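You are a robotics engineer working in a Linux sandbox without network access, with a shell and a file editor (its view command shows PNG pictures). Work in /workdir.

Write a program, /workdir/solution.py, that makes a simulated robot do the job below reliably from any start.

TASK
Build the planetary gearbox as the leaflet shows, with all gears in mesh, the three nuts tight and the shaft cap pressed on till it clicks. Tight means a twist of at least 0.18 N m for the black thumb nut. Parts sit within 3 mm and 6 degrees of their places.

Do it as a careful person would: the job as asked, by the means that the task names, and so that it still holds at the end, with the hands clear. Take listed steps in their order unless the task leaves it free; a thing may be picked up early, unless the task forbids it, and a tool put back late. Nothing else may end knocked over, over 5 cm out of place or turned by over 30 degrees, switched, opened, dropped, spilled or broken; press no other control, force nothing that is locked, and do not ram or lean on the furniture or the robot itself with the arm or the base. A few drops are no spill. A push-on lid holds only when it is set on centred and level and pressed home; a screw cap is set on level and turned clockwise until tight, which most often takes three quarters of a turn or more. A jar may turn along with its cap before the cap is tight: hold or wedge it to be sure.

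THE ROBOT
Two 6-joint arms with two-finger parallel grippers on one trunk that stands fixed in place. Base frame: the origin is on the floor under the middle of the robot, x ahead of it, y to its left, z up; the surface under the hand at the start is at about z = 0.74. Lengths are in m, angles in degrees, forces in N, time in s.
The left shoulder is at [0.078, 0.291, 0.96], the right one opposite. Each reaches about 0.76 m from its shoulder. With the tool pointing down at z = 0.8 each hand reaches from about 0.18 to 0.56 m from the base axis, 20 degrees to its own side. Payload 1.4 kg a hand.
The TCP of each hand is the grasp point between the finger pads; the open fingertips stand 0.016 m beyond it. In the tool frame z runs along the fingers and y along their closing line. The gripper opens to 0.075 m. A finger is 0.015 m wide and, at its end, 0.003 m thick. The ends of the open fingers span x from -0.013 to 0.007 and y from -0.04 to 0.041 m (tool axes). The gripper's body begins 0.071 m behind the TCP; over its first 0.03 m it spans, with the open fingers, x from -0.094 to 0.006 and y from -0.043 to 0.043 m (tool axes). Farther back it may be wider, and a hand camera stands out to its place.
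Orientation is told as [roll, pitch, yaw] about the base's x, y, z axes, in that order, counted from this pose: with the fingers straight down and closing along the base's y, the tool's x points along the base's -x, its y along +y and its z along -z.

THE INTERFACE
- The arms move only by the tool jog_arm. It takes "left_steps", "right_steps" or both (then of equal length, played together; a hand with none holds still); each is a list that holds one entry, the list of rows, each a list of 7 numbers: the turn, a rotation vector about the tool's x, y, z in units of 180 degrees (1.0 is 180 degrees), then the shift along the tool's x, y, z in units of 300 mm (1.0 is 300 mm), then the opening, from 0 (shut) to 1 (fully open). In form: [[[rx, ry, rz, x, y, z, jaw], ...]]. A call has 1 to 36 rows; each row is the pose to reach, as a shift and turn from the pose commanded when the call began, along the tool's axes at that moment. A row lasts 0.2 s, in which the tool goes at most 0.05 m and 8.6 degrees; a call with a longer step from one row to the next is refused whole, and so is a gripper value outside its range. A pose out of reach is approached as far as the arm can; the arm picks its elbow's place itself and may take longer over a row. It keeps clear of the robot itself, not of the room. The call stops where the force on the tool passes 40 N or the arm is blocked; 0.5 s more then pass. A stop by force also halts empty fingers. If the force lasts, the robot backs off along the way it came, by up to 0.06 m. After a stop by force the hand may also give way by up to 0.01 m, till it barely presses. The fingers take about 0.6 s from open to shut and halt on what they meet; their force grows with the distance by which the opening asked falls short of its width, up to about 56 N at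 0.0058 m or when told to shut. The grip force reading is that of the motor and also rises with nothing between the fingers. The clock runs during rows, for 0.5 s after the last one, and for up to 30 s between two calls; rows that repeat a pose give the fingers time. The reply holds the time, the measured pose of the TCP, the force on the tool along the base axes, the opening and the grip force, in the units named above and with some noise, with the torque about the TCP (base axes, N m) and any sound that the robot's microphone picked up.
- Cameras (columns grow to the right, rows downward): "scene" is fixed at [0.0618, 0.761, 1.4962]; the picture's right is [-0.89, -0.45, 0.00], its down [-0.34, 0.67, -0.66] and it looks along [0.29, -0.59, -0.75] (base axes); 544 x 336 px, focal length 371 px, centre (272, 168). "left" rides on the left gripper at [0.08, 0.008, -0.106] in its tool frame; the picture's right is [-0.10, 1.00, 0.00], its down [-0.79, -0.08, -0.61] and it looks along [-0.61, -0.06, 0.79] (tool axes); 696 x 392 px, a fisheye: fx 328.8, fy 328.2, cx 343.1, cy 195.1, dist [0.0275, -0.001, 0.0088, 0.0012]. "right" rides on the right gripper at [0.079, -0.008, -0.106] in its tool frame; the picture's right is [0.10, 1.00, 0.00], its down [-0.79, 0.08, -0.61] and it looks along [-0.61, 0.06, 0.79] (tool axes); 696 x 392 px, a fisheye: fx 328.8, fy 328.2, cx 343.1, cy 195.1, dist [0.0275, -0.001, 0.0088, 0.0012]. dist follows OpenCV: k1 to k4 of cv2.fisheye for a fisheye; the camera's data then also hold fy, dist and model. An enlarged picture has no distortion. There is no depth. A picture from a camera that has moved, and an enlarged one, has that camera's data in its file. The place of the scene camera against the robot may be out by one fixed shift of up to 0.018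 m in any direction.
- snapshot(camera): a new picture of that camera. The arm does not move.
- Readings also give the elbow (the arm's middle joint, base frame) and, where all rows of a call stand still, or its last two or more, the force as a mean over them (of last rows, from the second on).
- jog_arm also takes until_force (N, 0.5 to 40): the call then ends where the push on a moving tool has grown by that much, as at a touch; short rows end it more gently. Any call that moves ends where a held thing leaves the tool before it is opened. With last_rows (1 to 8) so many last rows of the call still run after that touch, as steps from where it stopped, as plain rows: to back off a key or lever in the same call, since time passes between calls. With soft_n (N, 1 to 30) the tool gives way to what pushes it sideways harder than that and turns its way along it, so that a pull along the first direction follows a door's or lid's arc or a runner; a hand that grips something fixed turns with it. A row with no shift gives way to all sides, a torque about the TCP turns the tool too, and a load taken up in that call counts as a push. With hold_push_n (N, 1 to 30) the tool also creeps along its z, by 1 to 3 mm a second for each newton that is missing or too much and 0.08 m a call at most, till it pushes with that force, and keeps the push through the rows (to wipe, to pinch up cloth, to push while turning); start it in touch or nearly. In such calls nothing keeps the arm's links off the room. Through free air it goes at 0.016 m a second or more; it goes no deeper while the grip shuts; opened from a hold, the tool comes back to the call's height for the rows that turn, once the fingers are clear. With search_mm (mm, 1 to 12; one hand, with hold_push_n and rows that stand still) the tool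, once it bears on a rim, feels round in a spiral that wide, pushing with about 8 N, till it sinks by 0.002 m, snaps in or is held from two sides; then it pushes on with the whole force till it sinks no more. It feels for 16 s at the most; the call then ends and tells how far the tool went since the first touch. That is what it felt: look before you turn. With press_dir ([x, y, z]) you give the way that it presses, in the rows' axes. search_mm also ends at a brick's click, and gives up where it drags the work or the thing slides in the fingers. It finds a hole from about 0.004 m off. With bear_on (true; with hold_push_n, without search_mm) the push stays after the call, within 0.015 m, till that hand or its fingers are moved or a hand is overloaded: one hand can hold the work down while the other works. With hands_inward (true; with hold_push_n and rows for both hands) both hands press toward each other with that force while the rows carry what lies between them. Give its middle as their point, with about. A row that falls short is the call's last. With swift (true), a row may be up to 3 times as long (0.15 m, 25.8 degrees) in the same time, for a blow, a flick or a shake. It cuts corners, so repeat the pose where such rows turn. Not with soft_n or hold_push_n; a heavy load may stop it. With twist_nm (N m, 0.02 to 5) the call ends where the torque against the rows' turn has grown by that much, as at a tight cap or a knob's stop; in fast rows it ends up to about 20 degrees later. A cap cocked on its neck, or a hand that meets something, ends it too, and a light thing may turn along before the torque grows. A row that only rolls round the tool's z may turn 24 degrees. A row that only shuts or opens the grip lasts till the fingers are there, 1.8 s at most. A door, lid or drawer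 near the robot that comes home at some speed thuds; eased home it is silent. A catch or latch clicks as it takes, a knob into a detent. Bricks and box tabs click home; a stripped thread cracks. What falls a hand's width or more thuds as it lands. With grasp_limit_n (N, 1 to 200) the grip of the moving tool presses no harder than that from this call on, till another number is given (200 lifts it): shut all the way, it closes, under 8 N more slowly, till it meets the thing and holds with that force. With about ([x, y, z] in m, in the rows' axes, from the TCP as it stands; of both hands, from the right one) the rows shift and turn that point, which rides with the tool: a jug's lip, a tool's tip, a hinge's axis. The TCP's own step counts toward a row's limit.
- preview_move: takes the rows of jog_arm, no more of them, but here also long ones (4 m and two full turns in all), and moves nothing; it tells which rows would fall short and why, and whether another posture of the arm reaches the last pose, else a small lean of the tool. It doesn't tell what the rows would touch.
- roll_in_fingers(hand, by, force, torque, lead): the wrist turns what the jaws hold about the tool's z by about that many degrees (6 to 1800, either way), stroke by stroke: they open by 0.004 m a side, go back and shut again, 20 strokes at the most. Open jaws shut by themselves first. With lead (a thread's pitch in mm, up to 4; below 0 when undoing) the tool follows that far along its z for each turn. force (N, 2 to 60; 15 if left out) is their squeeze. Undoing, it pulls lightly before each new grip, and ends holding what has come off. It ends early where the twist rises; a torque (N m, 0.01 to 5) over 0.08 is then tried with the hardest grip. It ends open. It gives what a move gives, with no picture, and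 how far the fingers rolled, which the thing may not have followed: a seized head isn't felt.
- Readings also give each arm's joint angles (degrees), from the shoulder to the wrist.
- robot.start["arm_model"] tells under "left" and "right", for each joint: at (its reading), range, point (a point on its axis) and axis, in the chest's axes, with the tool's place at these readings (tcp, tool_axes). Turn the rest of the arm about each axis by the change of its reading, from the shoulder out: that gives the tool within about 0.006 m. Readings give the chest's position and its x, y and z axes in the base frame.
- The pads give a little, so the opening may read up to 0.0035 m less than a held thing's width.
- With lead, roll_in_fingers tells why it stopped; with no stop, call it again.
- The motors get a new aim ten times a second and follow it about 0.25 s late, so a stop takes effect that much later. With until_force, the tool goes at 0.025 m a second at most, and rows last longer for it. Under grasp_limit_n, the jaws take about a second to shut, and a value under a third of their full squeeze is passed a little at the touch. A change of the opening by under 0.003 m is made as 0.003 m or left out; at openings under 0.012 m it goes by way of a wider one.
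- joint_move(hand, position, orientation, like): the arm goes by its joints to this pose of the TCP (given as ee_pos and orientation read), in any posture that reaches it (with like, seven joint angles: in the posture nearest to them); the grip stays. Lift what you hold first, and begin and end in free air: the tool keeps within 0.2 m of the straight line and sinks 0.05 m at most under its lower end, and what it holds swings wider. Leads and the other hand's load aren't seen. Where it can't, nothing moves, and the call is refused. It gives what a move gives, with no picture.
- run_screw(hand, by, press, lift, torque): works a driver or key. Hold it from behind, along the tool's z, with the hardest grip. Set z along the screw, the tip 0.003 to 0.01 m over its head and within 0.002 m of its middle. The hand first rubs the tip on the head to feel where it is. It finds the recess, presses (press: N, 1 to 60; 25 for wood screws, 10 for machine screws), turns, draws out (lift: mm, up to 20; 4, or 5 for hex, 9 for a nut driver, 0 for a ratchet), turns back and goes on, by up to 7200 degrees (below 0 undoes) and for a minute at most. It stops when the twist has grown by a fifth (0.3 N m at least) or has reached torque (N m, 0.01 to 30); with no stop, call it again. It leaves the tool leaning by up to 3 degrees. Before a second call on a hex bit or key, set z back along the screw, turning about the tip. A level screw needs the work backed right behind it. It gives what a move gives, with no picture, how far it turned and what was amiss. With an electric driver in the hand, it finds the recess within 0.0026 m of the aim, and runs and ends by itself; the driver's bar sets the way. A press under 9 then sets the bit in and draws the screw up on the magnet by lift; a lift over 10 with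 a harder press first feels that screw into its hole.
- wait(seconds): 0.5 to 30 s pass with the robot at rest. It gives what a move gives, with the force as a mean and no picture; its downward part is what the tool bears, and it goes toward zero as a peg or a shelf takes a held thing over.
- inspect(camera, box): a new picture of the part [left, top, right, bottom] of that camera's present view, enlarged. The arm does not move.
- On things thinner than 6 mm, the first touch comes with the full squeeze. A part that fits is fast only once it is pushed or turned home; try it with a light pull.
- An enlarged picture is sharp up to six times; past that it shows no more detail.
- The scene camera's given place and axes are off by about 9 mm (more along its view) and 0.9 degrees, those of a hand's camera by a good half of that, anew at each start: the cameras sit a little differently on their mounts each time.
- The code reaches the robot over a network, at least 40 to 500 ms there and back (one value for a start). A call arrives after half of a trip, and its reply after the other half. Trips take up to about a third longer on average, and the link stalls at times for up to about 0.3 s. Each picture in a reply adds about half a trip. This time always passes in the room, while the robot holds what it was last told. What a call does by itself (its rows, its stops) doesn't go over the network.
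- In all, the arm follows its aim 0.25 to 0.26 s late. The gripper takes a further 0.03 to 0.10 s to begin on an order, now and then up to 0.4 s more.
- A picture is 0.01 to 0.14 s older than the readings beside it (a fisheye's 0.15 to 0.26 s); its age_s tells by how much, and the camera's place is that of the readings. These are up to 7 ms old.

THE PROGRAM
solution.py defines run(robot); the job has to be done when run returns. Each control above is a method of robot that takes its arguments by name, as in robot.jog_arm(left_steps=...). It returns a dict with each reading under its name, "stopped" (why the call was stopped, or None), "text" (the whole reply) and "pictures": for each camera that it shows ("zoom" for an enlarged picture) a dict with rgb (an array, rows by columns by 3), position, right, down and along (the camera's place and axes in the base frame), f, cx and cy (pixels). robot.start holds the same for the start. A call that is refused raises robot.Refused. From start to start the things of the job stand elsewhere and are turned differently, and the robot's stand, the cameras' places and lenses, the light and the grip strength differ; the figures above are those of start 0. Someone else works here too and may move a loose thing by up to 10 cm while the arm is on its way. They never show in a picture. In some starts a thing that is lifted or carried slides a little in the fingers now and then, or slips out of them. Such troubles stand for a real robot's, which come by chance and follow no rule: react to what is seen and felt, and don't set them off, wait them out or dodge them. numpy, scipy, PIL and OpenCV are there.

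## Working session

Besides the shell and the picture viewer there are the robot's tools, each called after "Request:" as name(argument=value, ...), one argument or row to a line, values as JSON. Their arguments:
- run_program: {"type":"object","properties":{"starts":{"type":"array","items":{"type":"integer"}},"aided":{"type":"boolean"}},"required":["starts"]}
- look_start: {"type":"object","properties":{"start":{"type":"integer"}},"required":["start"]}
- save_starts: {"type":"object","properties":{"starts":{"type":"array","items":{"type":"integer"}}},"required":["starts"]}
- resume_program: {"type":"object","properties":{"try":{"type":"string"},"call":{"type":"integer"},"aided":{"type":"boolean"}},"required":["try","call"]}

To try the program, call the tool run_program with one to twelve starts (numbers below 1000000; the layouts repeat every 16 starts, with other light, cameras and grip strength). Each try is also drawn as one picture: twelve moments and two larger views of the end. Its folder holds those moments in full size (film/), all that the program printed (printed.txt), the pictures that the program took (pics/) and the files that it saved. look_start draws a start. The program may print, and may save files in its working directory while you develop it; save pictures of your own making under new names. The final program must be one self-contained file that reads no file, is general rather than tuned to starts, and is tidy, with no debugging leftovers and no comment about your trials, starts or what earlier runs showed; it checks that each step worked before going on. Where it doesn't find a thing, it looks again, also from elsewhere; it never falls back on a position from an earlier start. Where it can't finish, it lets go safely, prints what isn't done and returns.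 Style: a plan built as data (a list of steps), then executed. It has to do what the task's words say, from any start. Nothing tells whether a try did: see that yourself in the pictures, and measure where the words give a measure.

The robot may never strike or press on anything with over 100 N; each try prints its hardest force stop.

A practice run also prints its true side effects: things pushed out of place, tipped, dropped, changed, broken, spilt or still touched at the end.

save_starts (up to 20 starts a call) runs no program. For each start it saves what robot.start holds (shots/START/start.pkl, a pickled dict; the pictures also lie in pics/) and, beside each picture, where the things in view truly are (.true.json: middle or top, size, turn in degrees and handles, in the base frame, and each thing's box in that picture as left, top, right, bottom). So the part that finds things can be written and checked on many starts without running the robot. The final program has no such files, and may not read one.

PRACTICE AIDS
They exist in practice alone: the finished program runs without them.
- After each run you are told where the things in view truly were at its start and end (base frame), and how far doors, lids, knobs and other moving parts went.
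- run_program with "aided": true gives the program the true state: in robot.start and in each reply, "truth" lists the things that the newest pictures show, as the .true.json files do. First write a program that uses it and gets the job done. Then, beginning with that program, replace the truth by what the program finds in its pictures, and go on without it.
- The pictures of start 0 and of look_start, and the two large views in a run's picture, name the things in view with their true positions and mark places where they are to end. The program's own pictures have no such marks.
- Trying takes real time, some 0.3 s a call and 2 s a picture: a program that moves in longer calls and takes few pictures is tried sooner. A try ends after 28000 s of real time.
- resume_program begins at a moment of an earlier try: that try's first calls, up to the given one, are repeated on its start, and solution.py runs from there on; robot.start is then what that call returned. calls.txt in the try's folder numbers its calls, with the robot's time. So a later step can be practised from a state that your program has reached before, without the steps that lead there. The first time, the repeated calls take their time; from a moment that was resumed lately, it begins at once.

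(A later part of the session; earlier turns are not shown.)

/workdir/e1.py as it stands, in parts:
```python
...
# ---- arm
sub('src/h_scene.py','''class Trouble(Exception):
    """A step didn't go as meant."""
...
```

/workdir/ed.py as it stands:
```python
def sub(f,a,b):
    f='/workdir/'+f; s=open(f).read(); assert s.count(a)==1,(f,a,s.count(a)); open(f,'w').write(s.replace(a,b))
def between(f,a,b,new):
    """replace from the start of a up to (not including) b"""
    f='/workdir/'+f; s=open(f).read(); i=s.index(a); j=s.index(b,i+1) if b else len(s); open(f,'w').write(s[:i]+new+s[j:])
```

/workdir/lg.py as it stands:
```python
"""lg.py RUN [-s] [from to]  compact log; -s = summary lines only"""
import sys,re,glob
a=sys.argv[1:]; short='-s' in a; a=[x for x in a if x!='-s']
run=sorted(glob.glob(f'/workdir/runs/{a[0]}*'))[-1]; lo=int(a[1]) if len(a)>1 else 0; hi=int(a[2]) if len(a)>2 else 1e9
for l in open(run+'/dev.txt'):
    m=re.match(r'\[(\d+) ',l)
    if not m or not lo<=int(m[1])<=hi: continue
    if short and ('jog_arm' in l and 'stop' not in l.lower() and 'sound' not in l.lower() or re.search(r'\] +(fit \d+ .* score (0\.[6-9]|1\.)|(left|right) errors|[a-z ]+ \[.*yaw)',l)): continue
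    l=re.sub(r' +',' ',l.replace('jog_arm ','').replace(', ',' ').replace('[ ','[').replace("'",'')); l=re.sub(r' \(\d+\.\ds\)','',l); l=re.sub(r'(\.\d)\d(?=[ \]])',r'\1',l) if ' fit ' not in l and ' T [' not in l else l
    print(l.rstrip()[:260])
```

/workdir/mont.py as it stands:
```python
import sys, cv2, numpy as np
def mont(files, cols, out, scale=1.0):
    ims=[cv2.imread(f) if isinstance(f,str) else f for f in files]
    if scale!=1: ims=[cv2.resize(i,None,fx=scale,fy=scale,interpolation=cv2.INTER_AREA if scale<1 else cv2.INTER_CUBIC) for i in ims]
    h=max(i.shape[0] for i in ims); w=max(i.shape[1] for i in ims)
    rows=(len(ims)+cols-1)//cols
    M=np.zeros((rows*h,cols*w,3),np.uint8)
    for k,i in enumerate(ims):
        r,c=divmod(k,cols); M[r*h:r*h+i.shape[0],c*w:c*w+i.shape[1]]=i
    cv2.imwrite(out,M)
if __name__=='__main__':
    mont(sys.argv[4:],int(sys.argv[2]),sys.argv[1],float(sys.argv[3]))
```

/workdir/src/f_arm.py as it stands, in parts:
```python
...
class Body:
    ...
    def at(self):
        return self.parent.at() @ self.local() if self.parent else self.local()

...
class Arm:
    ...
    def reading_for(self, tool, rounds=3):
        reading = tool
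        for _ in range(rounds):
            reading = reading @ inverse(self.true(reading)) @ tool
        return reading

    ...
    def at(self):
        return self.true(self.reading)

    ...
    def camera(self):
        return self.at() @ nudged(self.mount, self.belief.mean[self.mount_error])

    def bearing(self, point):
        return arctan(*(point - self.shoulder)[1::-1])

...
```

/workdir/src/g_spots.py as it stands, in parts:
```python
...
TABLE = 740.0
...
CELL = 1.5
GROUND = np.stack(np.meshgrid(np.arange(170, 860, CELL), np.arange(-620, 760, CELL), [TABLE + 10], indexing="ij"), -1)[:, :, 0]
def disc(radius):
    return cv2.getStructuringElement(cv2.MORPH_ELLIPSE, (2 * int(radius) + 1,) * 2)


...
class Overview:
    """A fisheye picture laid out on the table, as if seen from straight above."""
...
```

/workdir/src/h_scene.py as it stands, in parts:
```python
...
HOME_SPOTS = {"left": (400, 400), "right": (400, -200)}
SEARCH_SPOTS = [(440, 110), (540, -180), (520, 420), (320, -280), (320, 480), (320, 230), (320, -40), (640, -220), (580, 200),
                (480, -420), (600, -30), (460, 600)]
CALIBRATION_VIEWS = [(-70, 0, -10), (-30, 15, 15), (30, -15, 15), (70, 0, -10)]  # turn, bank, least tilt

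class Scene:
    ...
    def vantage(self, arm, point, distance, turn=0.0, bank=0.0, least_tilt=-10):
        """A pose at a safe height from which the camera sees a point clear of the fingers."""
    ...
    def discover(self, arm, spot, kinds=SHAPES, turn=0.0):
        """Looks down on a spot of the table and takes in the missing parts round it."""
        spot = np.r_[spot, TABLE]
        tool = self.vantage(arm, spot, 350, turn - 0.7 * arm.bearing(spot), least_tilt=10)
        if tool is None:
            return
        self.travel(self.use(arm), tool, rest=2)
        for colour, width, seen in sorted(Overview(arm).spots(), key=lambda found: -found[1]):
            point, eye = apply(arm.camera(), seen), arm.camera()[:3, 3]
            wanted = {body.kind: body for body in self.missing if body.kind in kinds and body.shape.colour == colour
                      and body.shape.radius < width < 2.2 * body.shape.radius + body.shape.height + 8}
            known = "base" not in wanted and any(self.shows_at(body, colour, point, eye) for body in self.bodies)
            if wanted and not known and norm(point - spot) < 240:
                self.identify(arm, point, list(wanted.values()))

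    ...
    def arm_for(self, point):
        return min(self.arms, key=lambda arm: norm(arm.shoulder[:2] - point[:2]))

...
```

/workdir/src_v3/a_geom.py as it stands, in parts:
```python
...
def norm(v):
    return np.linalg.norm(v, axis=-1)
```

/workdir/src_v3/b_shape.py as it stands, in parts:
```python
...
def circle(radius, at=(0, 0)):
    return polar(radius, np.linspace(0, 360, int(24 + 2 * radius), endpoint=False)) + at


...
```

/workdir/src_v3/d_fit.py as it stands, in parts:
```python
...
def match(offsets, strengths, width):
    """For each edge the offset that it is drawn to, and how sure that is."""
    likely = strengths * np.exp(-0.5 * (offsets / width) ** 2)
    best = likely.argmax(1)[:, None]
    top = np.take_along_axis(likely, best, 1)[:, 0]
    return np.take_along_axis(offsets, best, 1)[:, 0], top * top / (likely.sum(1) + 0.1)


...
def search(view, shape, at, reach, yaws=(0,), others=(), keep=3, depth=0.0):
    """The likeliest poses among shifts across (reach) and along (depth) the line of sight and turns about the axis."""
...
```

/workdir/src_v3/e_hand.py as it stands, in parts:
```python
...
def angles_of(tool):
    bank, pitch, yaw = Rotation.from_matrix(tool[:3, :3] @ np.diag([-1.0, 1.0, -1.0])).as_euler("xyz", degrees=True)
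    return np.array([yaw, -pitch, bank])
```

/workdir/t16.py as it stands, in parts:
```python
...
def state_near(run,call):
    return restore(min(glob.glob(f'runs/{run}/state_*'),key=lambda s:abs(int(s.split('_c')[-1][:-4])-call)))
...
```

```bash
cd /workdir && cat runs/033_start34/printed.txt runs/033_start37/printed.txt | cut -c1-150; python lg.py 033_start37 650 680 | grep -vE ' crept| lag |colour|errors|yaw [-0-9.]+ \[' | cut -c1-150
```

```text
294 a lower planet : a planet isn't to be found
388 a lower planet : a planet isn't to be found
476 a lower planet : the planet isn't seen where it was
966 the crank : the crank doesn't slide on
steps done 26 of 26 cpu 274
174 the lower ring gear : the ring doesn't lie as it did
636 the crank : the grip on the crank missed
642 the crank : the crank doesn't lie as it did
649 the crank : the grip on the crank missed
655 the crank : the crank doesn't lie as it did
steps done 26 of 26 cpu 388
[650 1611s] left 1 [574.1 -48.4 769. ] [0.1 -45.7 -53.2] F [-4.7 2.7 1.3] T [-0.01 -0.02 0.02] gap 32.5 0.2
[651 1614s] left 13 [572.8 -46.7 895.7] [0.0 -45.3 -53.2] F [4.7 -2.7 -0.1] T [0.03 0.0 0.04] gap 32.5 0.1
[652 1617s] left 13 [418.3 152.4 897.1] [0.9 3.5 -20.8] F [-0.1 -0.3 0.4] T [-0.03 0.01 0.0] gap 32.5 0.0
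[653 1617s] fit 406 l base score 0.63 n 1882 d [-0.68 -0.71 0.26 -0.05 0.05 -0.02] at [411.33 165.98 739.47] yaw -55.9
[653 1617s] fit 407 l base score 0.63 n 1894 d [-0.62 -0.68 0.31 -0.01 -0.01 -0.02] at [411.39 165.95 739.52] yaw -55.9
[653 1617s] WAY (right 36 43) cost 4.7 (DETOUR left 44 array([440.1 525.6 743.2]) np.float64(8.035811192407339))
[654 1631s] left 16 [575.9 -46.7 820.8] [0.3 -45.5 -53.0] F [0.3 -0.5 2.2] T [0.01 0.04 0.01] gap 42.5 0.0
[655 1631s] fit 408 l crank score 0.83 n 393 d [ 2.48 -5.09 0.02 0.04 0.04 -14.78] at [583.77 -51.59 743.31] yaw -24.0
[655 1631s] TROUBLE Trouble("the crank doesnt lie as it did")
[655 1631s] STEP 23 the crank 4
[656 1634s] left 9 [575.4 -44.8 895.1] [0.2 -45.3 -53.0] F [0.1 0.1 -0.6] T [0.01 -0.05 0.01] gap 42.5 0.0
[657 1637s] left 13 [416. 151.8 895.3] [0.8 3.5 -20.8] F [4.0 -1.5 0.5] T [0.03 -0.01 0.01] gap 42.5 0.2
[658 1637s] fit 409 l base score 0.61 n 1916 d [-0.51 0.26 0.35 -0.02 -0.05 0.12] at [412.07 166.4 739.55] yaw -55.8
[658 1637s] fit 410 l base score 0.62 n 1923 d [-0.43 0.28 0.36 0. -0.11 0.13] at [412.14 166.35 739.57] yaw -55.8
[658 1637s] WAY (right 36 43) cost 4.7 (DETOUR left 44 array([440.1 525.6 743.2]) np.float64(8.035811192407339))
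[659 1652s] left 16 [576.5 -51.2 824.1] [0.3 -45.8 -52.8] F [1.1 0.2 -0.1] T [0.0 0.02 0.04] gap 42.5 0.1
[660 1652s] fit 411 l crank score 0.80 n 397 d [0.14 0.16 -0.01 -0.01 0.05 0. ] at [583.98 -51.43 743.32] yaw -24.0
[661 1656s] left 11 {until_force: 30} [577.3 -53.9 768.2] [0.2 -45.7 -52.8] F [-5.8 2.7 0.2] T [0.0 0.0 0.04] gap 42.5 0.0
[662 1657s] left 1 [578.6 -55.4 768.9] [0.3 -46.1 -53.1] F [0.8 -0.1 1.9] T [0.06 0.01 0.01] gap 24.7 57.8
[663 1660s] left 12 [578.8 -53.8 884.3] [0.1 -46.0 -53.0] F [1.3 -0.3 -0.7] T [-0.01 -0.04 0.0] gap 24.7 58.3
[664 1666s] left 27 [431.7 530.3 879.4] [2.0 -43.7 -30.8] F [-2.1 -1.6 1.0] T [0.05 0.01 0.02] gap 24.7 58.0
[665 1668s] left 7 [435.6 528.2 775.5] [1.7 -43.7 -30.8] F [-0.5 -0.4 1.3] T [-0.04 0.01 0.0] gap 24.7 57.6
[666 1670s] left 7 {until_force: 20} [434.9 529.3 761.3] [1.5 -43.6 -30.6] F [-0.5 -0.5 1.9] T [-0.02 -0.03 0.0] gap 24.7 58.2
[667 1671s] left 1 [434.8 529.3 761.1] [1.5 -43.6 -30.6] F [-1.0 -0.4 1.8] T [-0.02 0.03 -0.03] gap 35.8 0.0
[668 1674s] left 13 [435.3 527.6 888.7] [1.5 -43.6 -30.6] F [-0.7 0.6 -1.5] T [0.0 0.0 -0.01] gap 35.8 0.2
[668 1674s] WAY (left 10 43) cost 0.0 None
[669 1678s] left 13 [439.1 526.2 816.3] [2.1 -10.3 -14.7] F [-0.2 0.6 0.7] T [-0.04 -0.01 0.0] gap 42.7 0.0
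[670 1678s] fit 412 l crank score 0.82 n 420 d [3.56 -2.69 0.39 0.02 0.08 -0.47] at [443.67 522.94 743.65] yaw -0.5
[671 1682s] left 11 {until_force: 30} [441. 526. 764.3] [1.9 -10.1 -15.1] F [-0.4 -0.2 0.7] T [0.0 0.04 -0.02] gap 42.7 0.0
[672 1683s] left 1 [441.3 526.1 764.4] [1.6 -9.8 -15.0] F [-3.5 -1.1 1.7] T [0.0 -0.04 -0.01] gap 27.4 58.2
[673 1686s] left 12 [441.5 526.9 880.4] [1.4 -9.6 -14.8] F [0.8 0.4 -1.7] T [0.01 -0.07 0.0] gap 27.4 58.2
[674 1690s] left 18 [408.6 164.7 885.8] [1.3 -9.6 -91.3] F [0.0 -0.7 1.1] T [0.02 0.0 0.0] gap 27.4 58.4
[675 1690s] fit 413 l base score 0.67 n 1524 d [0.43 0.36 0.36 0.09 -0.09 -0.01] at [411.9 166.34 739.52] yaw -55.8
[675 1690s] fit 414 l base score 0.67 n 1522 d [0.43 0.37 0.36 0.1 -0.09 -0.01] at [411.91 166.35 739.52] yaw -55.8
[675 1690s] fit 415 l sun score 0.70 n 321 d [0.63 0.13 1.67 0.19 0.15 0.4 ] at [411.61 166.96 792.93] yaw 73.8
[675 1690s] fit 416 l crank score 0.75 n 283 d [-0.11 -0.01 0.35 -0.05 0.47 -0.38] at [409.67 165.94 864.71] yaw -76.9
[675 1690s] miss [-0.2 -1.9 21.3 0.0 0.8 -0.6]
[676 1698s] left 7 [409.6 164.5 866.1] [1.6 -10.5 -90.9] F [0.7 0.5 0.5] T [0.04 0.0 0.03] gap 27.4 57.9
[678 1698s] fit 417 l base score 0.66 n 1466 d [-0.35 0.44 -0.2 0.01 -0.04 0.13] at [411.63 166.98 738.99] yaw -55.6
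[678 1698s] fit 418 l base score 0.66 n 1466 d [-0.32 0.46 -0.26 0.02 -0.06 0.14] at [411.66 166.96 738.93] yaw -55.6
[678 1698s] fit 419 l sun score 0.65 n 237 d [0.78 0.06 0.99 0.14 0.07 0.29] at [411.78 167.05 792.29] yaw 74.1
[678 1698s] fit 420 l sun score 0.66 n 237 d [0.8 0.05 0.99 0.12 0.07 0.39] at [411.79 167.06 792.29] yaw 74.2
[678 1698s] fit 421 l crank score 0.76 n 283 d [0.08 -0.02 -0.01 0.04 0.09 0.08] at [410.72 164.89 844.58] yaw -76.4
[678 1698s] miss [1.1 -1.3 1.3 0.2 -0.1 -0.5]
[679 1706s] left 6 [410.4 164.8 865.1] [1.6 -10.5 -90.6] F [0.2 -0.2 0.6] T [-0.03 0.02 -0.01] gap 27.4 58.1
[680 1706s] fit 422 l base score 0.66 n 1494 d [-0.5 0.92 0.04 0.03 -0.05 0.07] at [412.05 167.58 739.19] yaw -55.6
[680 1706s] fit 423 l base score 0.67 n 1493 d [-0.5 0.96 0.02 0.06 -0.06 0.08] at [412.09 167.6 739.17] yaw -55.6
[680 1706s] fit 424 l sun score 0.64 n 229 d [0.85 0.1 1.11 0.03 0.16 -0.01] at [412.02 167.55 792.39] yaw 74.1
[680 1706s] fit 425 l sun score 0.64 n 230 d [0.85 0.1 1.11 0.03 0.17 -0.01] at [412.02 167.56 792.39] yaw 74.1
[680 1706s] fit 426 l crank score 0.76 n 282 d [0.04 0.02 -0.02 0.03 0.08 0.07] at [411.57 165.49 843.88] yaw -76.1
[680 1706s] miss [1.1 -0.7 0.6 0.3 -0.0 -0.2]
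```

```bash
cd /workdir && python lg.py 033_start34 0 125 | grep -E 'STEP|missing|planet \[|tray|TROUBLE' | cut -c1-140; python lg.py 033_start34 125 460 | grep -E 'STEP|planet score|TROUBLE|colour' | cut -c1-140
```

```text
[4 3s] STEP 0 finding the parts
[30 49s] tray 0.7177585474618747 [338.3 -174.1 742.1] -0.6965391223321331 None
[53 97s] tray 0.6143237926036844 [344.8 419.4 739. ] -0.5614841932519213 None
[106 209s] planet [298.4 -61.9 742.6] yaw 9.0 [3.8 3.7 0.9 0.1 0.1 0.4]
[106 209s] planet [298.4 -130.0 742.3] yaw -4.0 [3.8 3.7 0.8 0.1 0.1 0.4]
[106 209s] planet [298.3 -198.1 742.6] yaw 12.9 [3.9 3.7 0.8 0.1 0.1 0.4 ]
[106 209s] planet [230.1 -58.0 743.0] yaw -0.3 [3.8 3.7 1.5 0.1 0.1 0.5]
[106 209s] sizes {base: 0.0 spacer: 0.0 red carrier: -0.0 yellow carrier: 0.1 ring: -0.0 planet: 0.0 sun: 0.0 bridge: 0.0 nut: -0.1 crank: 0
[106 209s] missing [planet planet sun]
[106 209s] STEP 1 standing the base within reach
[117 233s] STEP 2 a spacer on a post
[132 275s] STEP 3 a spacer on a post
[156 327s] STEP 4 a spacer on a post
[171 366s] STEP 5 the red carrier on the shaft
[186 403s] STEP 6 the lower ring gear
[201 439s] STEP 7 a lower planet
[213 463s] fit 125 r planet score 0.72 n 618 d [2.96 2.74 -0.29 0.03 0.07 3.64] at [231.12 -194.65 742.21] yaw 3.6
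[213 463s] colour orange 15 0.9 0.92
[213 463s] fit 126 r planet score 0.72 n 618 d [0.01 0. -0.31 0.03 0.07 -0. ] at [231.13 -194.65 742.19] yaw 3.6
[294 666s] TROUBLE Trouble("a planet isnt to be found")
[294 666s] STEP 7 a lower planet 1
[388 905s] TROUBLE Trouble("a planet isnt to be found")
[388 905s] STEP 7 a lower planet 2
[436 1019s] fit 129 r planet score 0.75 n 529 d [-0.28 5.57 0.18 0.24 0.13 -13.03] at [231.14 -125.19 742.68] yaw -13.0
[436 1019s] colour orange 14 0.9 0.96
[436 1019s] fit 130 r planet score 0.75 n 529 d [-0.01 0.04 0.14 0.19 0.16 0.01] at [231.13 -125.15 742.64] yaw -13.0
[439 1029s] fit 131 r planet score 0.79 n 562 d [-1.87 0.57 -0.29 0.19 0.08 -0.05] at [296.93 -61.16 742.22] yaw 8.9
[445 1040s] fit 134 r planet score 0.67 n 378 d [0.43 1.27 0.42 0.31 0.5 -0.23] at [342.38 79.6 862.97] yaw 23.5
[448 1046s] fit 137 r planet score 0.66 n 373 d [-0.01 0.34 -0.21 0.43 0.28 -0. ] at [339.87 80.97 786.43] yaw 24.1
[448 1046s] fit 138 r planet score 0.68 n 374 d [-0.13 0.25 -0.02 0.26 1.45 0.26] at [339.79 80.84 786.63] yaw 24.3
[451 1050s] fit 141 r planet score 0.68 n 376 d [-0.04 0.34 -0.3 0.31 0.18 0.03] at [340.07 81.92 785.11] yaw 24.2
[454 1054s] fit 144 r planet score 0.60 n 245 d [0. 0.46 -0.54 0.12 0.02 -0.15] at [340.33 82.07 771.21] yaw 24.0
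[454 1054s] fit 145 r planet score 0.62 n 245 d [-0. 0.67 -0.72 0.28 -0.22 -0.51] at [340.24 82.26 771.02] yaw 23.7
[459 1062s] fit 148 r planet score 0.67 n 467 d [-0.05 0.21 -0.74 0.22 -0.09 0.44] at [340.63 82.23 762.83] yaw 23.6
[459 1062s] fit 149 r planet score 0.67 n 468 d [0. 0.26 -0.63 0.87 -0.62 0.3 ] at [340.66 82.3 762.93] yaw 23.4
[459 1062s] STEP 8 a lower planet
```

View /workdir/runs/033_start34/film.png

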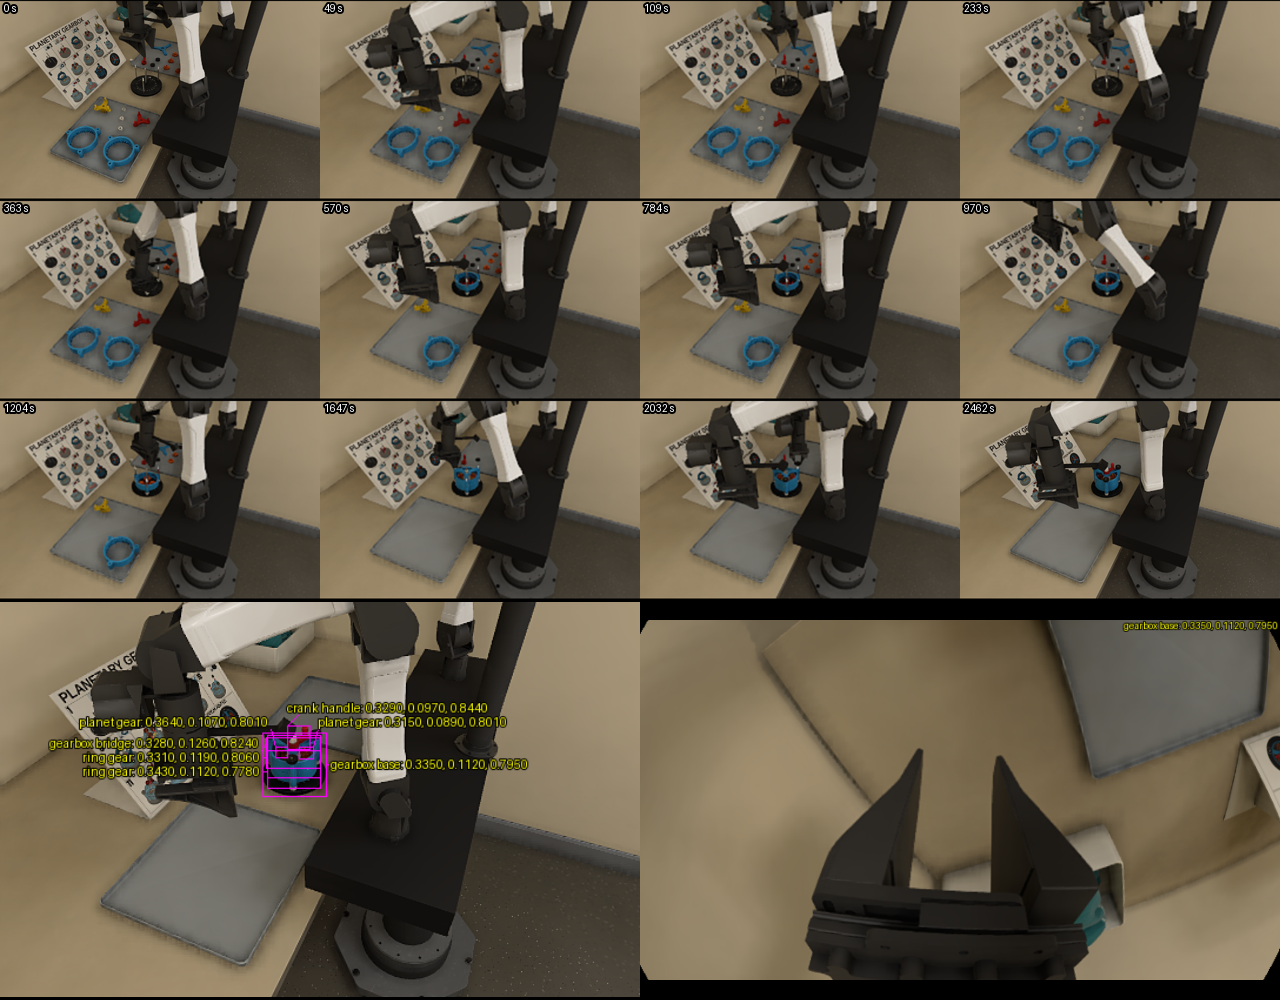

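```bash
cd /workdir && cat > t26.py <<'E'
from t16 import *
shop=state_near('033_start34',106)
def cover(spots,turn,show=True):
    tot=np.zeros(GROUND.shape[:2],int)
    for spot in spots:
        arm=shop.arm_for(spot); p=np.r_[spot,TABLE]
        tool=shop.vantage(arm,p,350,turn-0.7*arm.bearing(p),least_tilt=10)
        if tool is None: print(spot,turn,'none'); continue
        arm.reading=arm.reading_for(tool); arm.overview=lambda:np.zeros((392,696,3),np.uint8); arm.gap=40
        o=Overview(arm); ok=cv2.erode(o.valid.astype(np.uint8),disc(16)).astype(bool)&(norm(GROUND-p)<240); tot+=ok
        if show: print(spot,turn,arm.side,np.round(angles_of(tool)),np.round(tool[:3,3]),'cam',np.round(arm.camera()[:3,3]))
    return tot
ims=[]
for turn in (0,50,-50):
    t=cover(SEARCH_SPOTS,turn,turn==0); im=cv2.applyColorMap((np.minimum(t,4)*60).astype(np.uint8),cv2.COLORMAP_VIRIDIS)[::-1,::-1].copy()
    for b in shop.bodies:
        x,y=b.at()[:2,3]; cv2.circle(im,(int(im.shape[1]-(y+620)/CELL),int(im.shape[0]-(x-170)/CELL)),int(b.shape.radius/CELL),(0,0,255),1)
    ims.append(im)
mont(ims,2,'v/m.png',0.7)
E
python t26.py
```

```text
(440, 110) 0 left [-8. 10.  0.] [366. 112. 955.] cam [ 270.  133. 1053.]
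(540, -180) 0 right [ 4. 10.  0.] [ 467. -176.  956.] cam [ 373. -192. 1053.]
(520, 420) 0 left [ 4. 10.  0.] [447. 406. 955.] cam [ 349.  406. 1053.]
(320, -280) 0 right [ 1. 10.  0.] [ 247. -273.  956.] cam [ 153. -283. 1053.]
(320, 480) 0 left [10. 10. -0.] [249. 458. 955.] cam [ 151.  448. 1053.]
(320, 230) 0 left [-5. 10.  0.] [246. 228. 955.] cam [ 149.  242. 1053.]
(320, -40) 0 right [14. 10. -0.] [247. -48. 956.] cam [ 157.  -79. 1053.]
(640, -220) 0 right [ 2. 15.  0.] [ 548. -215.  949.] cam [ 446. -228. 1037.]
(580, 200) 0 left [-3. 10.  0.] [506. 196. 955.] cam [ 408.  209. 1053.]
(480, -420) 0 right [-5. 10. -0.] [ 408. -405.  956.] cam [ 314. -406. 1053.]
(600, -30) 0 right [ 8. 20.  0.] [490. -36. 941.] cam [ 383.  -60. 1019.]
(460, 600) 0 left [11. 10. -0.] [389. 578. 955.] cam [ 291.  566. 1053.]
(600, -30) -50 none
(460, 600) -50 none
```

View /workdir/v/m.png

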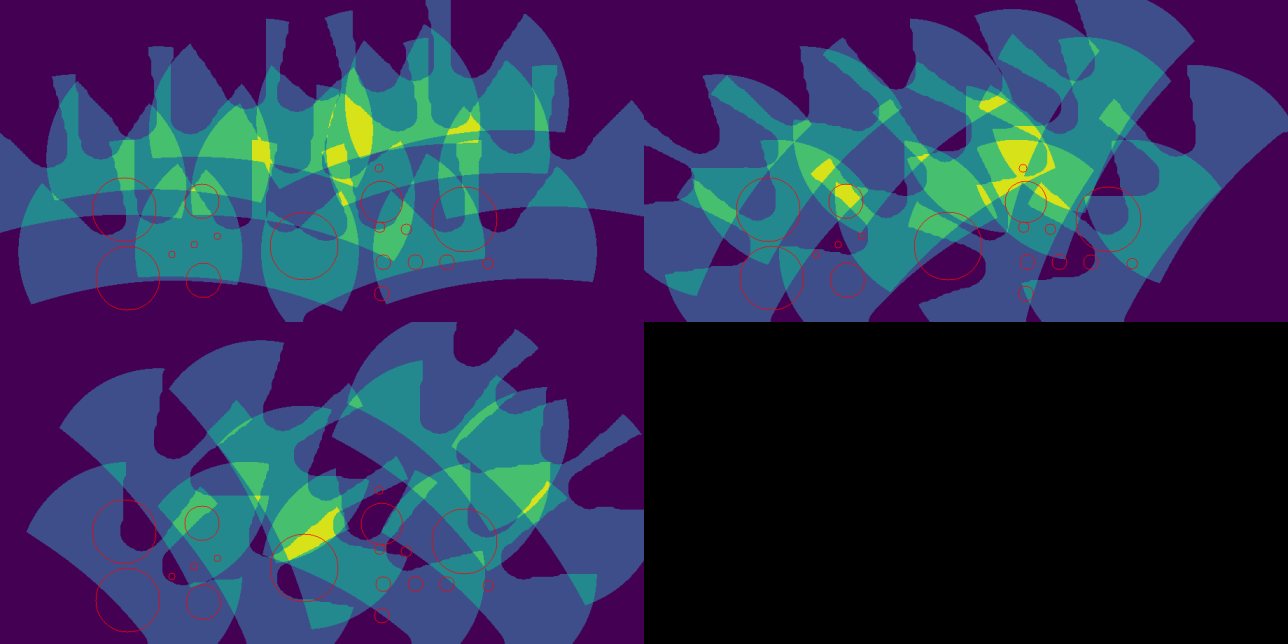

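```bash
cd /workdir && python - <<'E'
from ed import *
between('src/h_scene.py','SEARCH_SPOTS = [','CALIBRATION_VIEWS','''SEARCH_SPOTS = [(440, 110), (540, -180), (520, 420), (370, -280), (360, 480), (260, 420), (260, 140), (260, -100), (260, -330),
                (380, -50), (640, -220), (580, 200), (360, 270), (480, -420), (600, -30), (460, 600)]
''')
sub('src/h_scene.py','turn - 0.7 * arm.bearing(spot), least_tilt=10)','turn - 0.7 * arm.bearing(spot), least_tilt=10 if spot[0] > 300 else -5)')
sub('t26.py','least_tilt=10)','least_tilt=10 if p[0]>300 else -5)')
E
cat ed.py; grep -n -A3 'SEARCH_SPOTS =' src/h_scene.py; python t26.py
```

```text
def sub(f,a,b):
    f='/workdir/'+f; s=open(f).read(); assert s.count(a)==1,(f,a,s.count(a)); open(f,'w').write(s.replace(a,b))
def between(f,a,b,new):
    """replace from the start of a up to (not including) b"""
    f='/workdir/'+f; s=open(f).read(); i=s.index(a); j=s.index(b,i+1) if b else len(s); open(f,'w').write(s[:i]+new+s[j:])
9:SEARCH_SPOTS = [(440, 110), (540, -180), (520, 420), (370, -280), (360, 480), (260, 420), (260, 140), (260, -100), (260, -330),
10-                (380, -50), (640, -220), (580, 200), (360, 270), (480, -420), (600, -30), (460, 600)]
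11-CALIBRATION_VIEWS = [(-70, 0, -10), (-30, 15, 15), (30, -15, 15), (70, 0, -10)]  # turn, bank, least tilt
12-
(440, 110) 0 left [-8. 10.  0.] [366. 112. 955.] cam [ 270.  133. 1053.]
(540, -180) 0 right [ 4. 10.  0.] [ 467. -176.  956.] cam [ 373. -192. 1053.]
(520, 420) 0 left [ 4. 10.  0.] [447. 406. 955.] cam [ 349.  406. 1053.]
(370, -280) 0 right [ 1. 10.  0.] [ 297. -272.  956.] cam [ 203. -283. 1053.]
(360, 480) 0 left [ 9. 10. -0.] [288. 460. 955.] cam [ 191.  451. 1053.]
(260, 420) 0 left [ 9. -5.  0.] [246. 409. 967.] cam [ 176.  405. 1086.]
(260, 140) 0 left [-12.  -5.  -0.] [243. 135. 967.] cam [ 176.  156. 1086.]
(260, -100) 0 right [14. -5.  0.] [244. -95. 968.] cam [ 182. -118. 1085.]
(260, -330) 0 right [-3. -5.  0.] [ 246. -320.  968.] cam [ 180. -326. 1085.]
(380, -50) 0 right [11. 10.  0.] [307. -55. 956.] cam [ 216.  -83. 1053.]
(640, -220) 0 right [ 2. 15.  0.] [ 548. -215.  949.] cam [ 446. -228. 1037.]
(580, 200) 0 left [-3. 10.  0.] [506. 196. 955.] cam [ 408.  209. 1053.]
(360, 270) 0 left [-2. 10.  0.] [286. 264. 955.] cam [ 188.  274. 1053.]
(480, -420) 0 right [-5. 10. -0.] [ 408. -405.  956.] cam [ 314. -406. 1053.]
(600, -30) 0 right [ 8. 20.  0.] [490. -36. 941.] cam [ 383.  -60. 1019.]
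(460, 600) 0 left [11. 10. -0.] [389. 578. 955.] cam [ 291.  566. 1053.]
(600, -30) -50 none
(460, 600) -50 none
```

View /workdir/v/m.png

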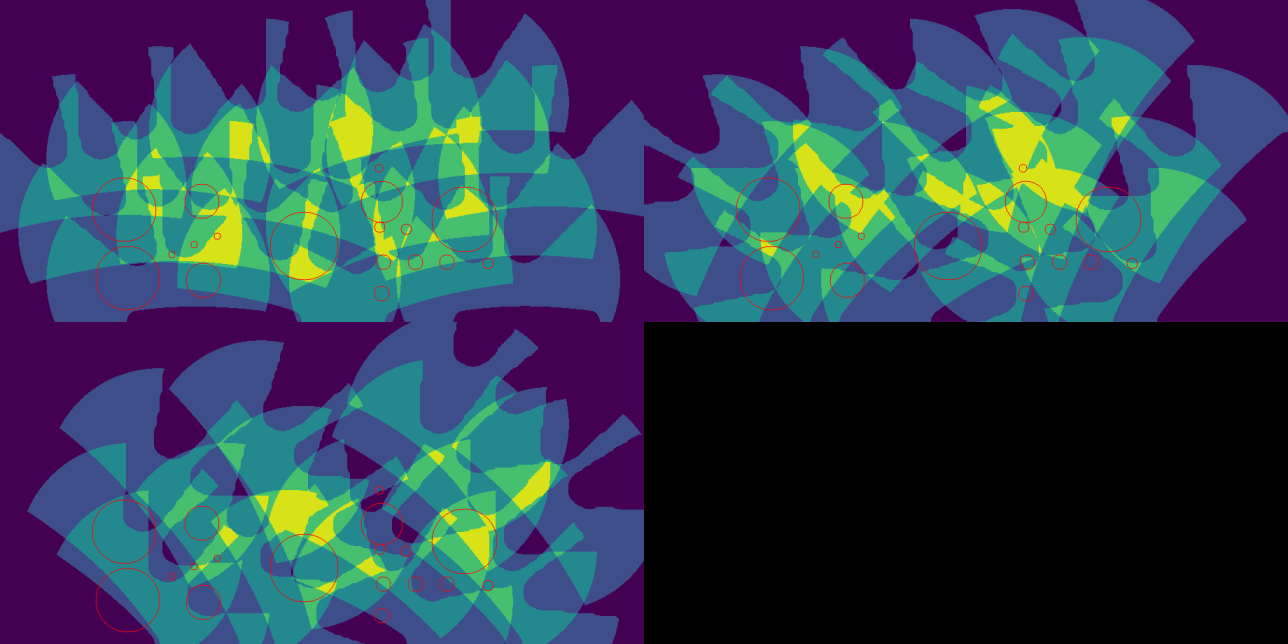

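```bash
cd /workdir && python lg.py 033_start23 252 268 | grep -vE ' crept| lag |colour|errors|yaw [-0-9.]+ \[' | cut -c1-150;  python lg.py 033_start29 612 660 | grep -vE ' crept| lag |colour|errors|yaw [-0-9.]+ \[|left [0-9]|right [0-9]' | cut -c1-150; python mont.py v/m.png 3 0.6 runs/033_start23/fits/*c259_base* runs/033_start29/fits/*c625_base* runs/033_start29/fits/*c642_base*
```

```text
[252 566s] left 6 [379.8 238. 818.2] [-6.2 -10.2 -91.0] F [-4.6 -0.8 3.3] T [-0.09 -0.01 -0.14] gap 14.6 53.6
[253 566s] fit 243 l base score 0.65 n 1374 d [0.03 0.22 -0.69 -0.17 -0.14 -0.32] at [371.52 213.64 741.94] yaw 11.3
[253 566s] fit 244 l base score 0.69 n 1366 d [0.07 0.08 -1.15 -0.22 -0.4 -0.29] at [371.57 213.5 741.48] yaw 11.3
[253 566s] fit 245 l red carrier score 0.65 n 222 d [-0.14 0.42 -0.35 0.04 0.03 0.2 ] at [372.06 213.72 756.33] yaw -44.9
[253 566s] fit 246 l red carrier score 0.49 n 205 d [1.07 0.14 -0.06 -0.05 0.15 -3.47] at [372.74 212.67 756.59] yaw -48.6
[253 566s] fit 247 l planet score 0.74 n 393 d [-0.02 -0.11 -0.1 0. 0. -0.02] at [376.7 240.43 789.82] yaw -19.0
[253 566s] miss [-3.8 -3.6 0.6 -0.6 0.9 0.1 ]
[254 571s] left 6 [381.2 239.7 817.7] [-5.8 -10.3 -91.2] F [-4.5 -2.4 3.6] T [0.01 0.03 -0.1] gap 14.6 54.2
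[255 574s] left 10 {until_force: 28} [380.6 243.7 808.8] [-6.0 -10.3 -91.3] F [-8.3 -2.7 18.7] T [0.16 -0.5 -0.26] gap 14.6 53.9
[255 574s] lower 10.0 [-4.1 1.6 3.8 -0.6 0.8 -0.1]
[256 576s] left 6 [387.1 245.1 814.9] [-4.6 -9.9 -91.6] F [-2.7 -1.4 -2.1] T [-0.06 0.01 -0.05] gap 14.6 54.0
[257 576s] fit 248 l base score 0.31 n 1300 d [1.73 -0.2 -0.42 -0.04 -0.2 -0.38] at [373.27 213.95 741.92] yaw 11.0
[257 576s] fit 249 l base score 0.73 n 1304 d [3.88 1.41 0.63 0. 0.4 -1.84] at [375.11 215.97 742.86] yaw 9.5
[257 576s] fit 250 l red carrier score 0.63 n 140 d [0.01 -0.03 0.2 -0.03 0.02 1.83] at [375.97 215.72 757.22] yaw -44.9
[257 576s] fit 251 l red carrier score 0.63 n 140 d [-0.03 -0.01 0.21 -0.03 0.01 1.97] at [375.96 215.76 757.24] yaw -44.8
[257 576s] fit 252 l planet score 0.74 n 355 d [-0.01 -0.04 -0.04 -0. 0.01 -0.07] at [384.77 247.89 786.6 ] yaw -19.3
[257 576s] miss [-1.6 2.7 -2.8 0.3 -0.6 -0.1]
[258 581s] left 4 [394.6 245.3 818.8] [-3.8 -9.2 -91.8] F [-7.6 1.5 -0.1] T [-0.01 -0.17 -0.14] gap 14.6 53.8
[259 581s] fit 253 l base score 0.17 n 1337 d [0.68 0.04 0.08 -0.01 -0. 0.03] at [376.13 216.1 742.91] yaw 9.6
[259 581s] fit 254 l base score 0.45 n 1341 d [11.93 0.74 -0.89 0.02 -0.25 -7.21] at [387.04 218.65 741.34] yaw 2.4
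[259 581s] TROUBLE Trouble("the gearbox isnt seen where it was")
[259 581s] STEP 8 a lower planet 1
[260 587s] left 9 [408.7 245.6 891.8] [1.2 -9.1 -92.7] F [-2.0 0.0 -1.3] T [-0.05 -0.02 0.03] gap 14.6 54.3
[261 590s] left 10 [426.1 479. 892.7] [-0.8 -8.6 -43.3] F [-4.7 -1.4 -1.7] T [0.02 0.0 -0.02] gap 14.6 53.5
[262 592s] left 7 [424.7 479.1 787.4] [-0.9 -8.5 -43.3] F [-0.6 -0.3 1.1] T [0.0 0.03 -0.03] gap 14.6 54.7
[263 594s] left 7 {until_force: 20} [424.3 479.4 773.5] [-0.9 -8.5 -43.2] F [0.1 -0.5 0.8] T [0.0 0.06 0.0] gap 14.6 53.9
[264 596s] left 1 [424.6 478.9 773.4] [-0.9 -8.5 -42.9] F [-1.1 -0.1 1.0] T [-0.02 0.02 -0.04] gap 24.5 0.0
[265 599s] left 12 [424.5 479.4 890.6] [-1.1 -8.5 -42.6] F [0.5 0.2 -1.0] T [-0.01 -0.02 -0.02] gap 24.5 0.0
[266 602s] left 11 [397.1 198.2 899.9] [0.3 10.7 -13.3] F [-3.0 1.7 -0.9] T [-0.03 -0.06 -0.02] gap 24.5 0.1
[267 602s] fit 255 l base score 0.25 n 2079 d [2.34 1.51 0.15 0.03 -0.2 0.62] at [377.53 217.83 742.89] yaw 10.2
[267 602s] fit 256 l base score 0.61 n 2011 d [8.44 0.44 -1.41 0.21 -0.62 -6.25] at [383.63 217.76 741.01] yaw 3.3
[267 602s] WAY (left 10 31) cost 0.5 None
[268 612s] left 13 [422.5 479.7 804.2] [-0.6 -9.4 -43.0] F [0.0 -0.9 1.6] T [-0.04 0.0 0.04] gap 30.4 0.0
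[613 1437s] fit 393 r base score 0.65 n 1481 d [-3.8 0.95 -0.57 -0.11 0.31 -0.94] at [384.82 112.96 738.68] yaw -20.4
[613 1437s] fit 394 r base score 0.68 n 1481 d [-3.76 0.97 -0.61 -0.13 0.17 -1.32] at [384.86 112.97 738.64] yaw -20.8
[613 1437s] fit 395 r nut score 0.83 n 234 d [-0.07 -0.62 0.85 -0.36 -0.6 2.77] at [339.92 71.08 828.09] yaw 11.0
[617 1450s] stroke 15 to go -22 by 18.9 1 stopped in row 6 (right hand): the torque grew by the amount asked; the commanded pose is now the measured o
[619 1453s] fit 396 r base score 0.67 n 1406 d [-0.53 0.04 -0.24 -0.09 0.19 -0.38] at [386.59 111.6 738.98] yaw -20.8
[619 1453s] fit 397 r base score 0.67 n 1403 d [-0.56 0.03 -0.23 -0.11 0.19 -0.49] at [386.57 111.6 738.99] yaw -20.9
[619 1453s] fit 398 r nut score 0.85 n 232 d [0.5 -0.85 0.68 -0.2 -0.32 0.68] at [339.74 70.99 828.03] yaw -7.5
[622 1463s] stroke 16 to go -41 by 29.0 0 None 87.99944294530657
[625 1466s] fit 399 r base score 0.18 n 1369 d [0.85 1.12 -0.04 0.09 0.01 -0.25] at [388.13 112.13 739.18] yaw -20.9
[625 1466s] fit 400 r base score 0.18 n 1634 d [-0.33 -11.38 -2.94 -0.05 -0.05 -29.38] at [382.6 100.86 736.26] yaw -50.1
[625 1466s] TROUBLE Trouble("the gearbox isnt seen where it was")
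[625 1466s] STEP 22 tightening a nut 1
[628 1476s] fit 401 r base score 0.20 n 1885 d [1.13 0.66 0.09 0.06 -0.05 -0.08] at [388.23 111.59 739.31] yaw -20.8
[628 1476s] fit 402 r base score 0.15 n 1880 d [19.82 -13.07 -1.96 -0.11 0.04 -16.56] at [400.85 92.15 737.13] yaw -37.3
[630 1484s] fit 403 r base score 0.17 n 1715 d [0.51 1.19 -0.04 0.07 -0.03 0.01] at [387.83 112.3 739.19] yaw -20.7
[630 1484s] fit 404 r base score 0.15 n 1707 d [18.53 -11.84 -1.95 -0.02 -0.04 -17.23] at [400.08 93.76 737.15] yaw -37.9
[632 1494s] fit 405 r base score 0.22 n 1746 d [-1.24 1.62 -0.33 0.13 0.04 -0.13] at [386.35 113.33 738.9 ] yaw -20.8
[632 1494s] fit 406 r base score 0.71 n 1816 d [20.51 -19.97 -0.44 0.02 -0.11 -28.79] at [399.06 85.45 738.62] yaw -49.5
[635 1508s] fit 407 r base score 0.65 n 1167 d [3.78 0.81 0.05 -0.1 0.1 -0.36] at [401.83 83.62 739.03] yaw -49.8
[635 1508s] fit 408 r base score 0.66 n 1167 d [3.73 0.8 0.06 -0.11 0.16 -0.35] at [401.78 83.66 739.04] yaw -49.8
[635 1508s] fit 409 r nut score 0.85 n 232 d [0.87 0.17 0.86 0.2 -0.48 -1.16] at [340.38 72.38 827.89] yaw -66.7
[639 1521s] stroke 0 to go -70 by 28.8 0 None 87.80204533495636
[642 1524s] fit 410 r base score 0.13 n 1232 d [0.45 0.01 0.11 -0. -0.01 -0.13] at [400.9 84.19 739.09] yaw -49.8
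[642 1524s] fit 411 r base score 0.23 n 1095 d [22.02 -16.23 -2.37 0.07 0.05 -27.01] at [402.47 57.25 736.47] yaw -76.7
[642 1524s] TROUBLE Trouble("the gearbox isnt seen where it was")
[642 1524s] STEP 22 tightening a nut 2
[645 1534s] fit 412 r base score 0.11 n 1904 d [-0.19 0.37 -0.12 0.04 0.02 -0.04] at [400.76 84.92 738.86] yaw -49.7
[645 1534s] fit 413 r base score 0.70 n 1715 d [26. -13.73 0.47 0.16 0.1 -25.44] at [406.96 55.82 739.3 ] yaw -75.1
[648 1547s] fit 414 r base score 0.58 n 1024 d [-0.74 -0.63 0.17 -0.02 0.04 -0.04] at [405.9 56.34 739.37] yaw -75.1
[648 1547s] fit 415 r base score 0.59 n 1018 d [-0.76 -0.64 0.14 -0.03 0.05 -0.06] at [405.89 56.36 739.34] yaw -75.1
[648 1547s] fit 416 r nut score 0.88 n 232 d [-0.03 0.42 0.55 0.55 -0.22 -4.66] at [346.82 71.51 827.79] yaw -125.5
[652 1558s] stroke 0 to go -99 by 1.9 1 stopped in row 3 (right hand): the torque grew by the amount asked; the commanded pose is now the measured one
[655 1560s] fit 417 r base score 0.61 n 1002 d [0.53 1.27 -0.09 0.04 -0. 1.17] at [407.57 55.96 739.22] yaw -74.0
[655 1560s] fit 418 r base score 0.60 n 1006 d [0.46 1.19 -0.18 -0.04 0.03 1.38] at [407.48 56. 739.13] yaw -73.8
[655 1560s] fit 419 r nut score 0.83 n 234 d [0.38 0.74 0.4 0.4 -0.11 -0.13] at [347.28 70.06 827.63] yaw -126.9
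[658 1569s] stroke 1 to go -101 by 1.8 2 stopped in row 3 (right hand): the torque grew by the amount asked; the commanded pose is now the measured on
```

View /workdir/v/m.png

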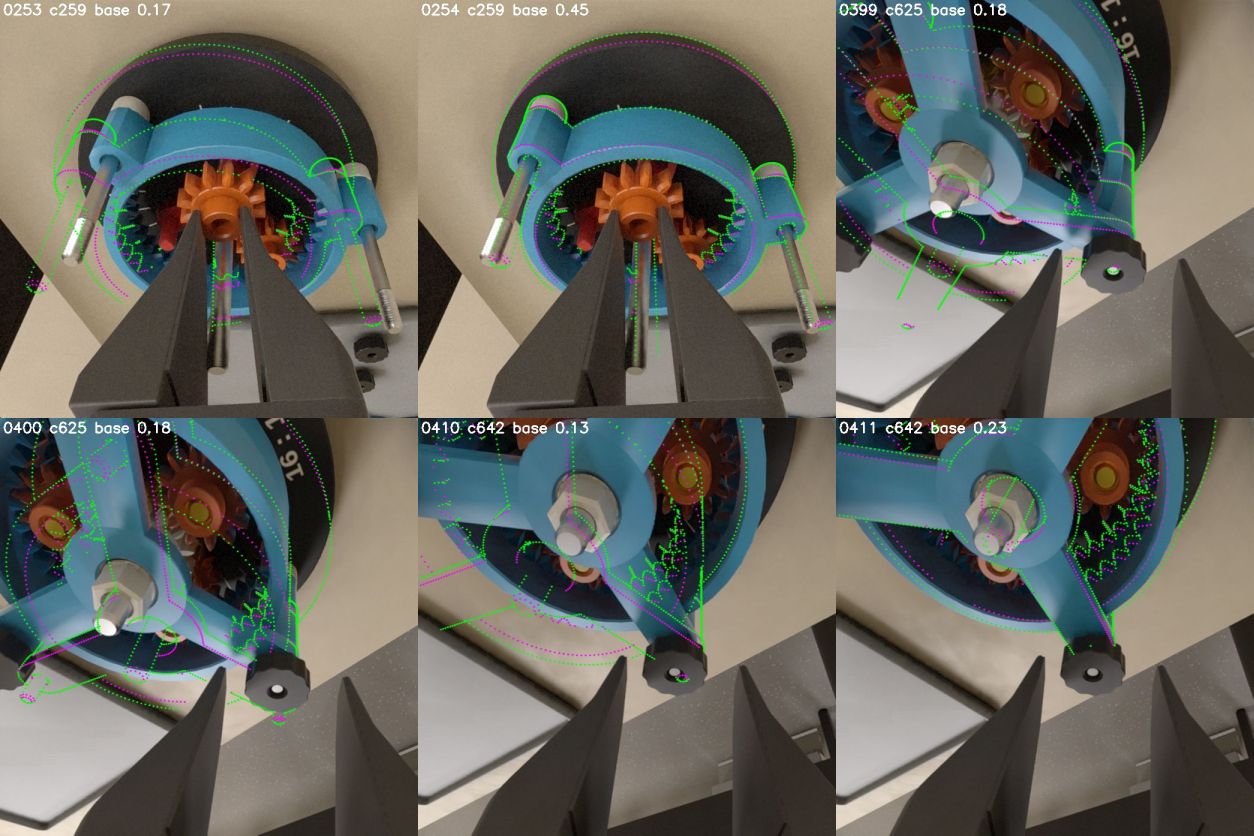

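```bash
cd /workdir && cat > t27.py <<'E'
import re,glob,sys,numpy as np
for run in sorted(glob.glob(f'runs/{sys.argv[1]}*')):
    out=[];free=[]
    for l in open(run+'/dev.txt'):
        m=re.search(r'jog_arm.*\] (\[.*\]) F (\[.*?\]) T (\[.*?\])',l)
        if m: F=eval(m[2]); T=eval(m[3])
        m=re.match(r'\[(\d+) .*\] stroke (\d+) to go (\S+) by (\S+) (\d) (\S+)',l)
        if m:
            if float(m[3])>200: free.append(T[2])
            else: out.append(f"{m[3]}>{float(m[4]):.0f}{'S' if m[6]!='None' else ''}({T[2]:.2f},{F[2]:.0f}N)")
        if 'tight at' in l or 'TROUBLE' in l and out:
            print(run[-7:],'free %.2f'%np.mean(free or [0]),' '.join(out),'TROUBLE'*('TROUBLE' in l)); out=[];free=[]
E
python t27.py 033
```

```text
start23 free 0.05 186>164(0.07,2N) 21>14(0.09,0N) 7>29(0.18,16N) -22>10S(-0.10,3N) -32>2S(-0.15,4N) 
start23 free 0.04 187>165(0.08,0N) 22>15(0.03,7N) 7>29(0.13,26N) -22>28(0.35,24N) -50>7S(-0.14,9N) -57>1S(-0.13,7N) 
start23 free 0.05 186>164(0.06,4N) 22>14(0.04,1N) 8>29(0.19,24N) -21>21S(-0.11,4N) -42>2S(-0.08,6N) 
start24 free 0.04 189>164(0.05,2N) 25>21(0.07,2N) 3>29(0.26,18N) -26>13S(-0.10,3N) -39>6S(-0.09,3N) 
start24 free 0.04 187>164(-0.01,0N) 23>21(0.09,1N) 1>29(0.18,12N) -27>13S(-0.08,2N) -41>3S(-0.16,4N) 
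start24 free 0.02 187>164(0.02,1N) 22>14(-0.01,3N) 8>29(0.11,13N) -21>18S(-0.14,0N) -39>5S(-0.08,5N) 
start26 free 0.05 119>112(0.06,0N) 8>29(0.19,14N) -21>25S(-0.01,3N) -47>1S(-0.05,1N) 
start26 free 0.05 186>164(0.03,2N) 22>14(0.08,5N) 7>29(0.16,18N) -22>21S(-0.03,1N) -42>2S(-0.16,1N) 
start26 free 0.03 187>165(0.06,0N) 22>14(0.04,2N) 8>29(0.13,13N) -22>26S(-0.04,3N) -48>1S(-0.06,-1N) 
start27 free 0.04 187>164(0.07,0N) 23>22(0.08,5N) 1>29(0.17,12N) -28>13S(-0.15,5N) -41>3S(-0.07,1N) 
start27 free 0.03 186>164(0.05,1N) 22>14(0.11,1N) 8>29(0.12,10N) -21>17S(-0.09,3N) -38>10S(-0.06,0N) 
start27 free 0.04 185>164(0.05,0N) 20>14(0.08,-0N) 6>29(0.13,19N) -23>24S(-0.05,1N) -47>3S(-0.07,2N) 
start28 free 0.04 187>164(0.11,2N) 22>14(0.10,3N) 8>29(0.18,19N) -21>15S(-0.04,4N) -35>4S(-0.13,2N) 
start28 free 0.02 188>164(0.03,4N) 23>22(0.12,5N) 1>29(0.25,25N) -27>15S(-0.07,6N) -43>29(0.13,22N) -72>6S(-0.07,3N) -78>7S(-0.07,2N) 
start28 free 0.03 185>165(0.11,-2N) 20>14(0.02,3N) 6>29(0.17,18N) -24>20S(-0.13,3N) -43>8S(-0.09,2N) 
start29 free 0.04 187>165(0.04,3N) 22>14(0.07,-1N) 8>29(0.12,13N) -21>24S(-0.04,4N) -46>29(0.16,11N) -75>0S(-0.05,4N) 
start29 free 0.03 185>164(0.09,2N) 20>14(0.05,2N) 6>29(0.20,24N) -23>12S(-0.09,4N) -35>10S(-0.02,5N) 
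start29 free 0.06 186>164(0.08,3N) 22>15(0.07,1N) 7>29(0.13,14N) -22>19S(-0.10,1N) -41>29(0.05,7N) TROUBLE
start29 free 0.00 -70>29(0.23,15N) TROUBLE
start29 free 0.00 -99>2S(-0.13,2N) -101>2S(-0.14,1N) 
start34 free 0.04 187>164(0.05,1N) 23>21(0.09,2N) 2>28(0.20,18N) -26>10S(-0.09,3N) -36>6S(-0.10,4N) 
start34 free 0.04 187>164(0.05,-1N) 22>14(0.07,5N) 8>29(0.17,27N) -21>15S(-0.08,12N) -36>6S(-0.11,6N) 
start34 free 0.04 187>164(0.02,5N) 23>22(0.05,2N) 1>29(0.21,17N) -27>12S(-0.09,2N) -39>4S(-0.18,2N) 
start36 free 0.04 185>164(0.08,3N) 21>14(0.05,2N) 7>29(0.22,20N) -22>25S(-0.06,2N) -47>1S(-0.06,-0N) 
start36 free 0.04 158>157(0.06,1N) 2>29(0.12,10N) -27>27S(-0.05,4N) -55>14S(-0.14,1N) 
start36 free 0.06 187>165(0.04,0N) 22>14(0.06,2N) 7>29(0.18,14N) -21>24S(-0.01,3N) -45>2S(-0.17,3N) 
start37 free 0.04 186>164(0.04,1N) 22>14(0.10,5N) 7>29(0.14,15N) -21>17S(-0.08,2N) -38>2S(-0.20,4N) 
start37 free 0.03 187>164(0.05,3N) 22>14(0.04,1N) 8>29(0.18,17N) -21>26S(-0.02,3N) -47>1S(-0.09,1N) 
start37 free 0.05 188>164(0.07,4N) 23>22(0.13,1N) 1>28(0.25,24N) -27>8S(-0.11,3N) -36>2S(-0.18,3N) 
```

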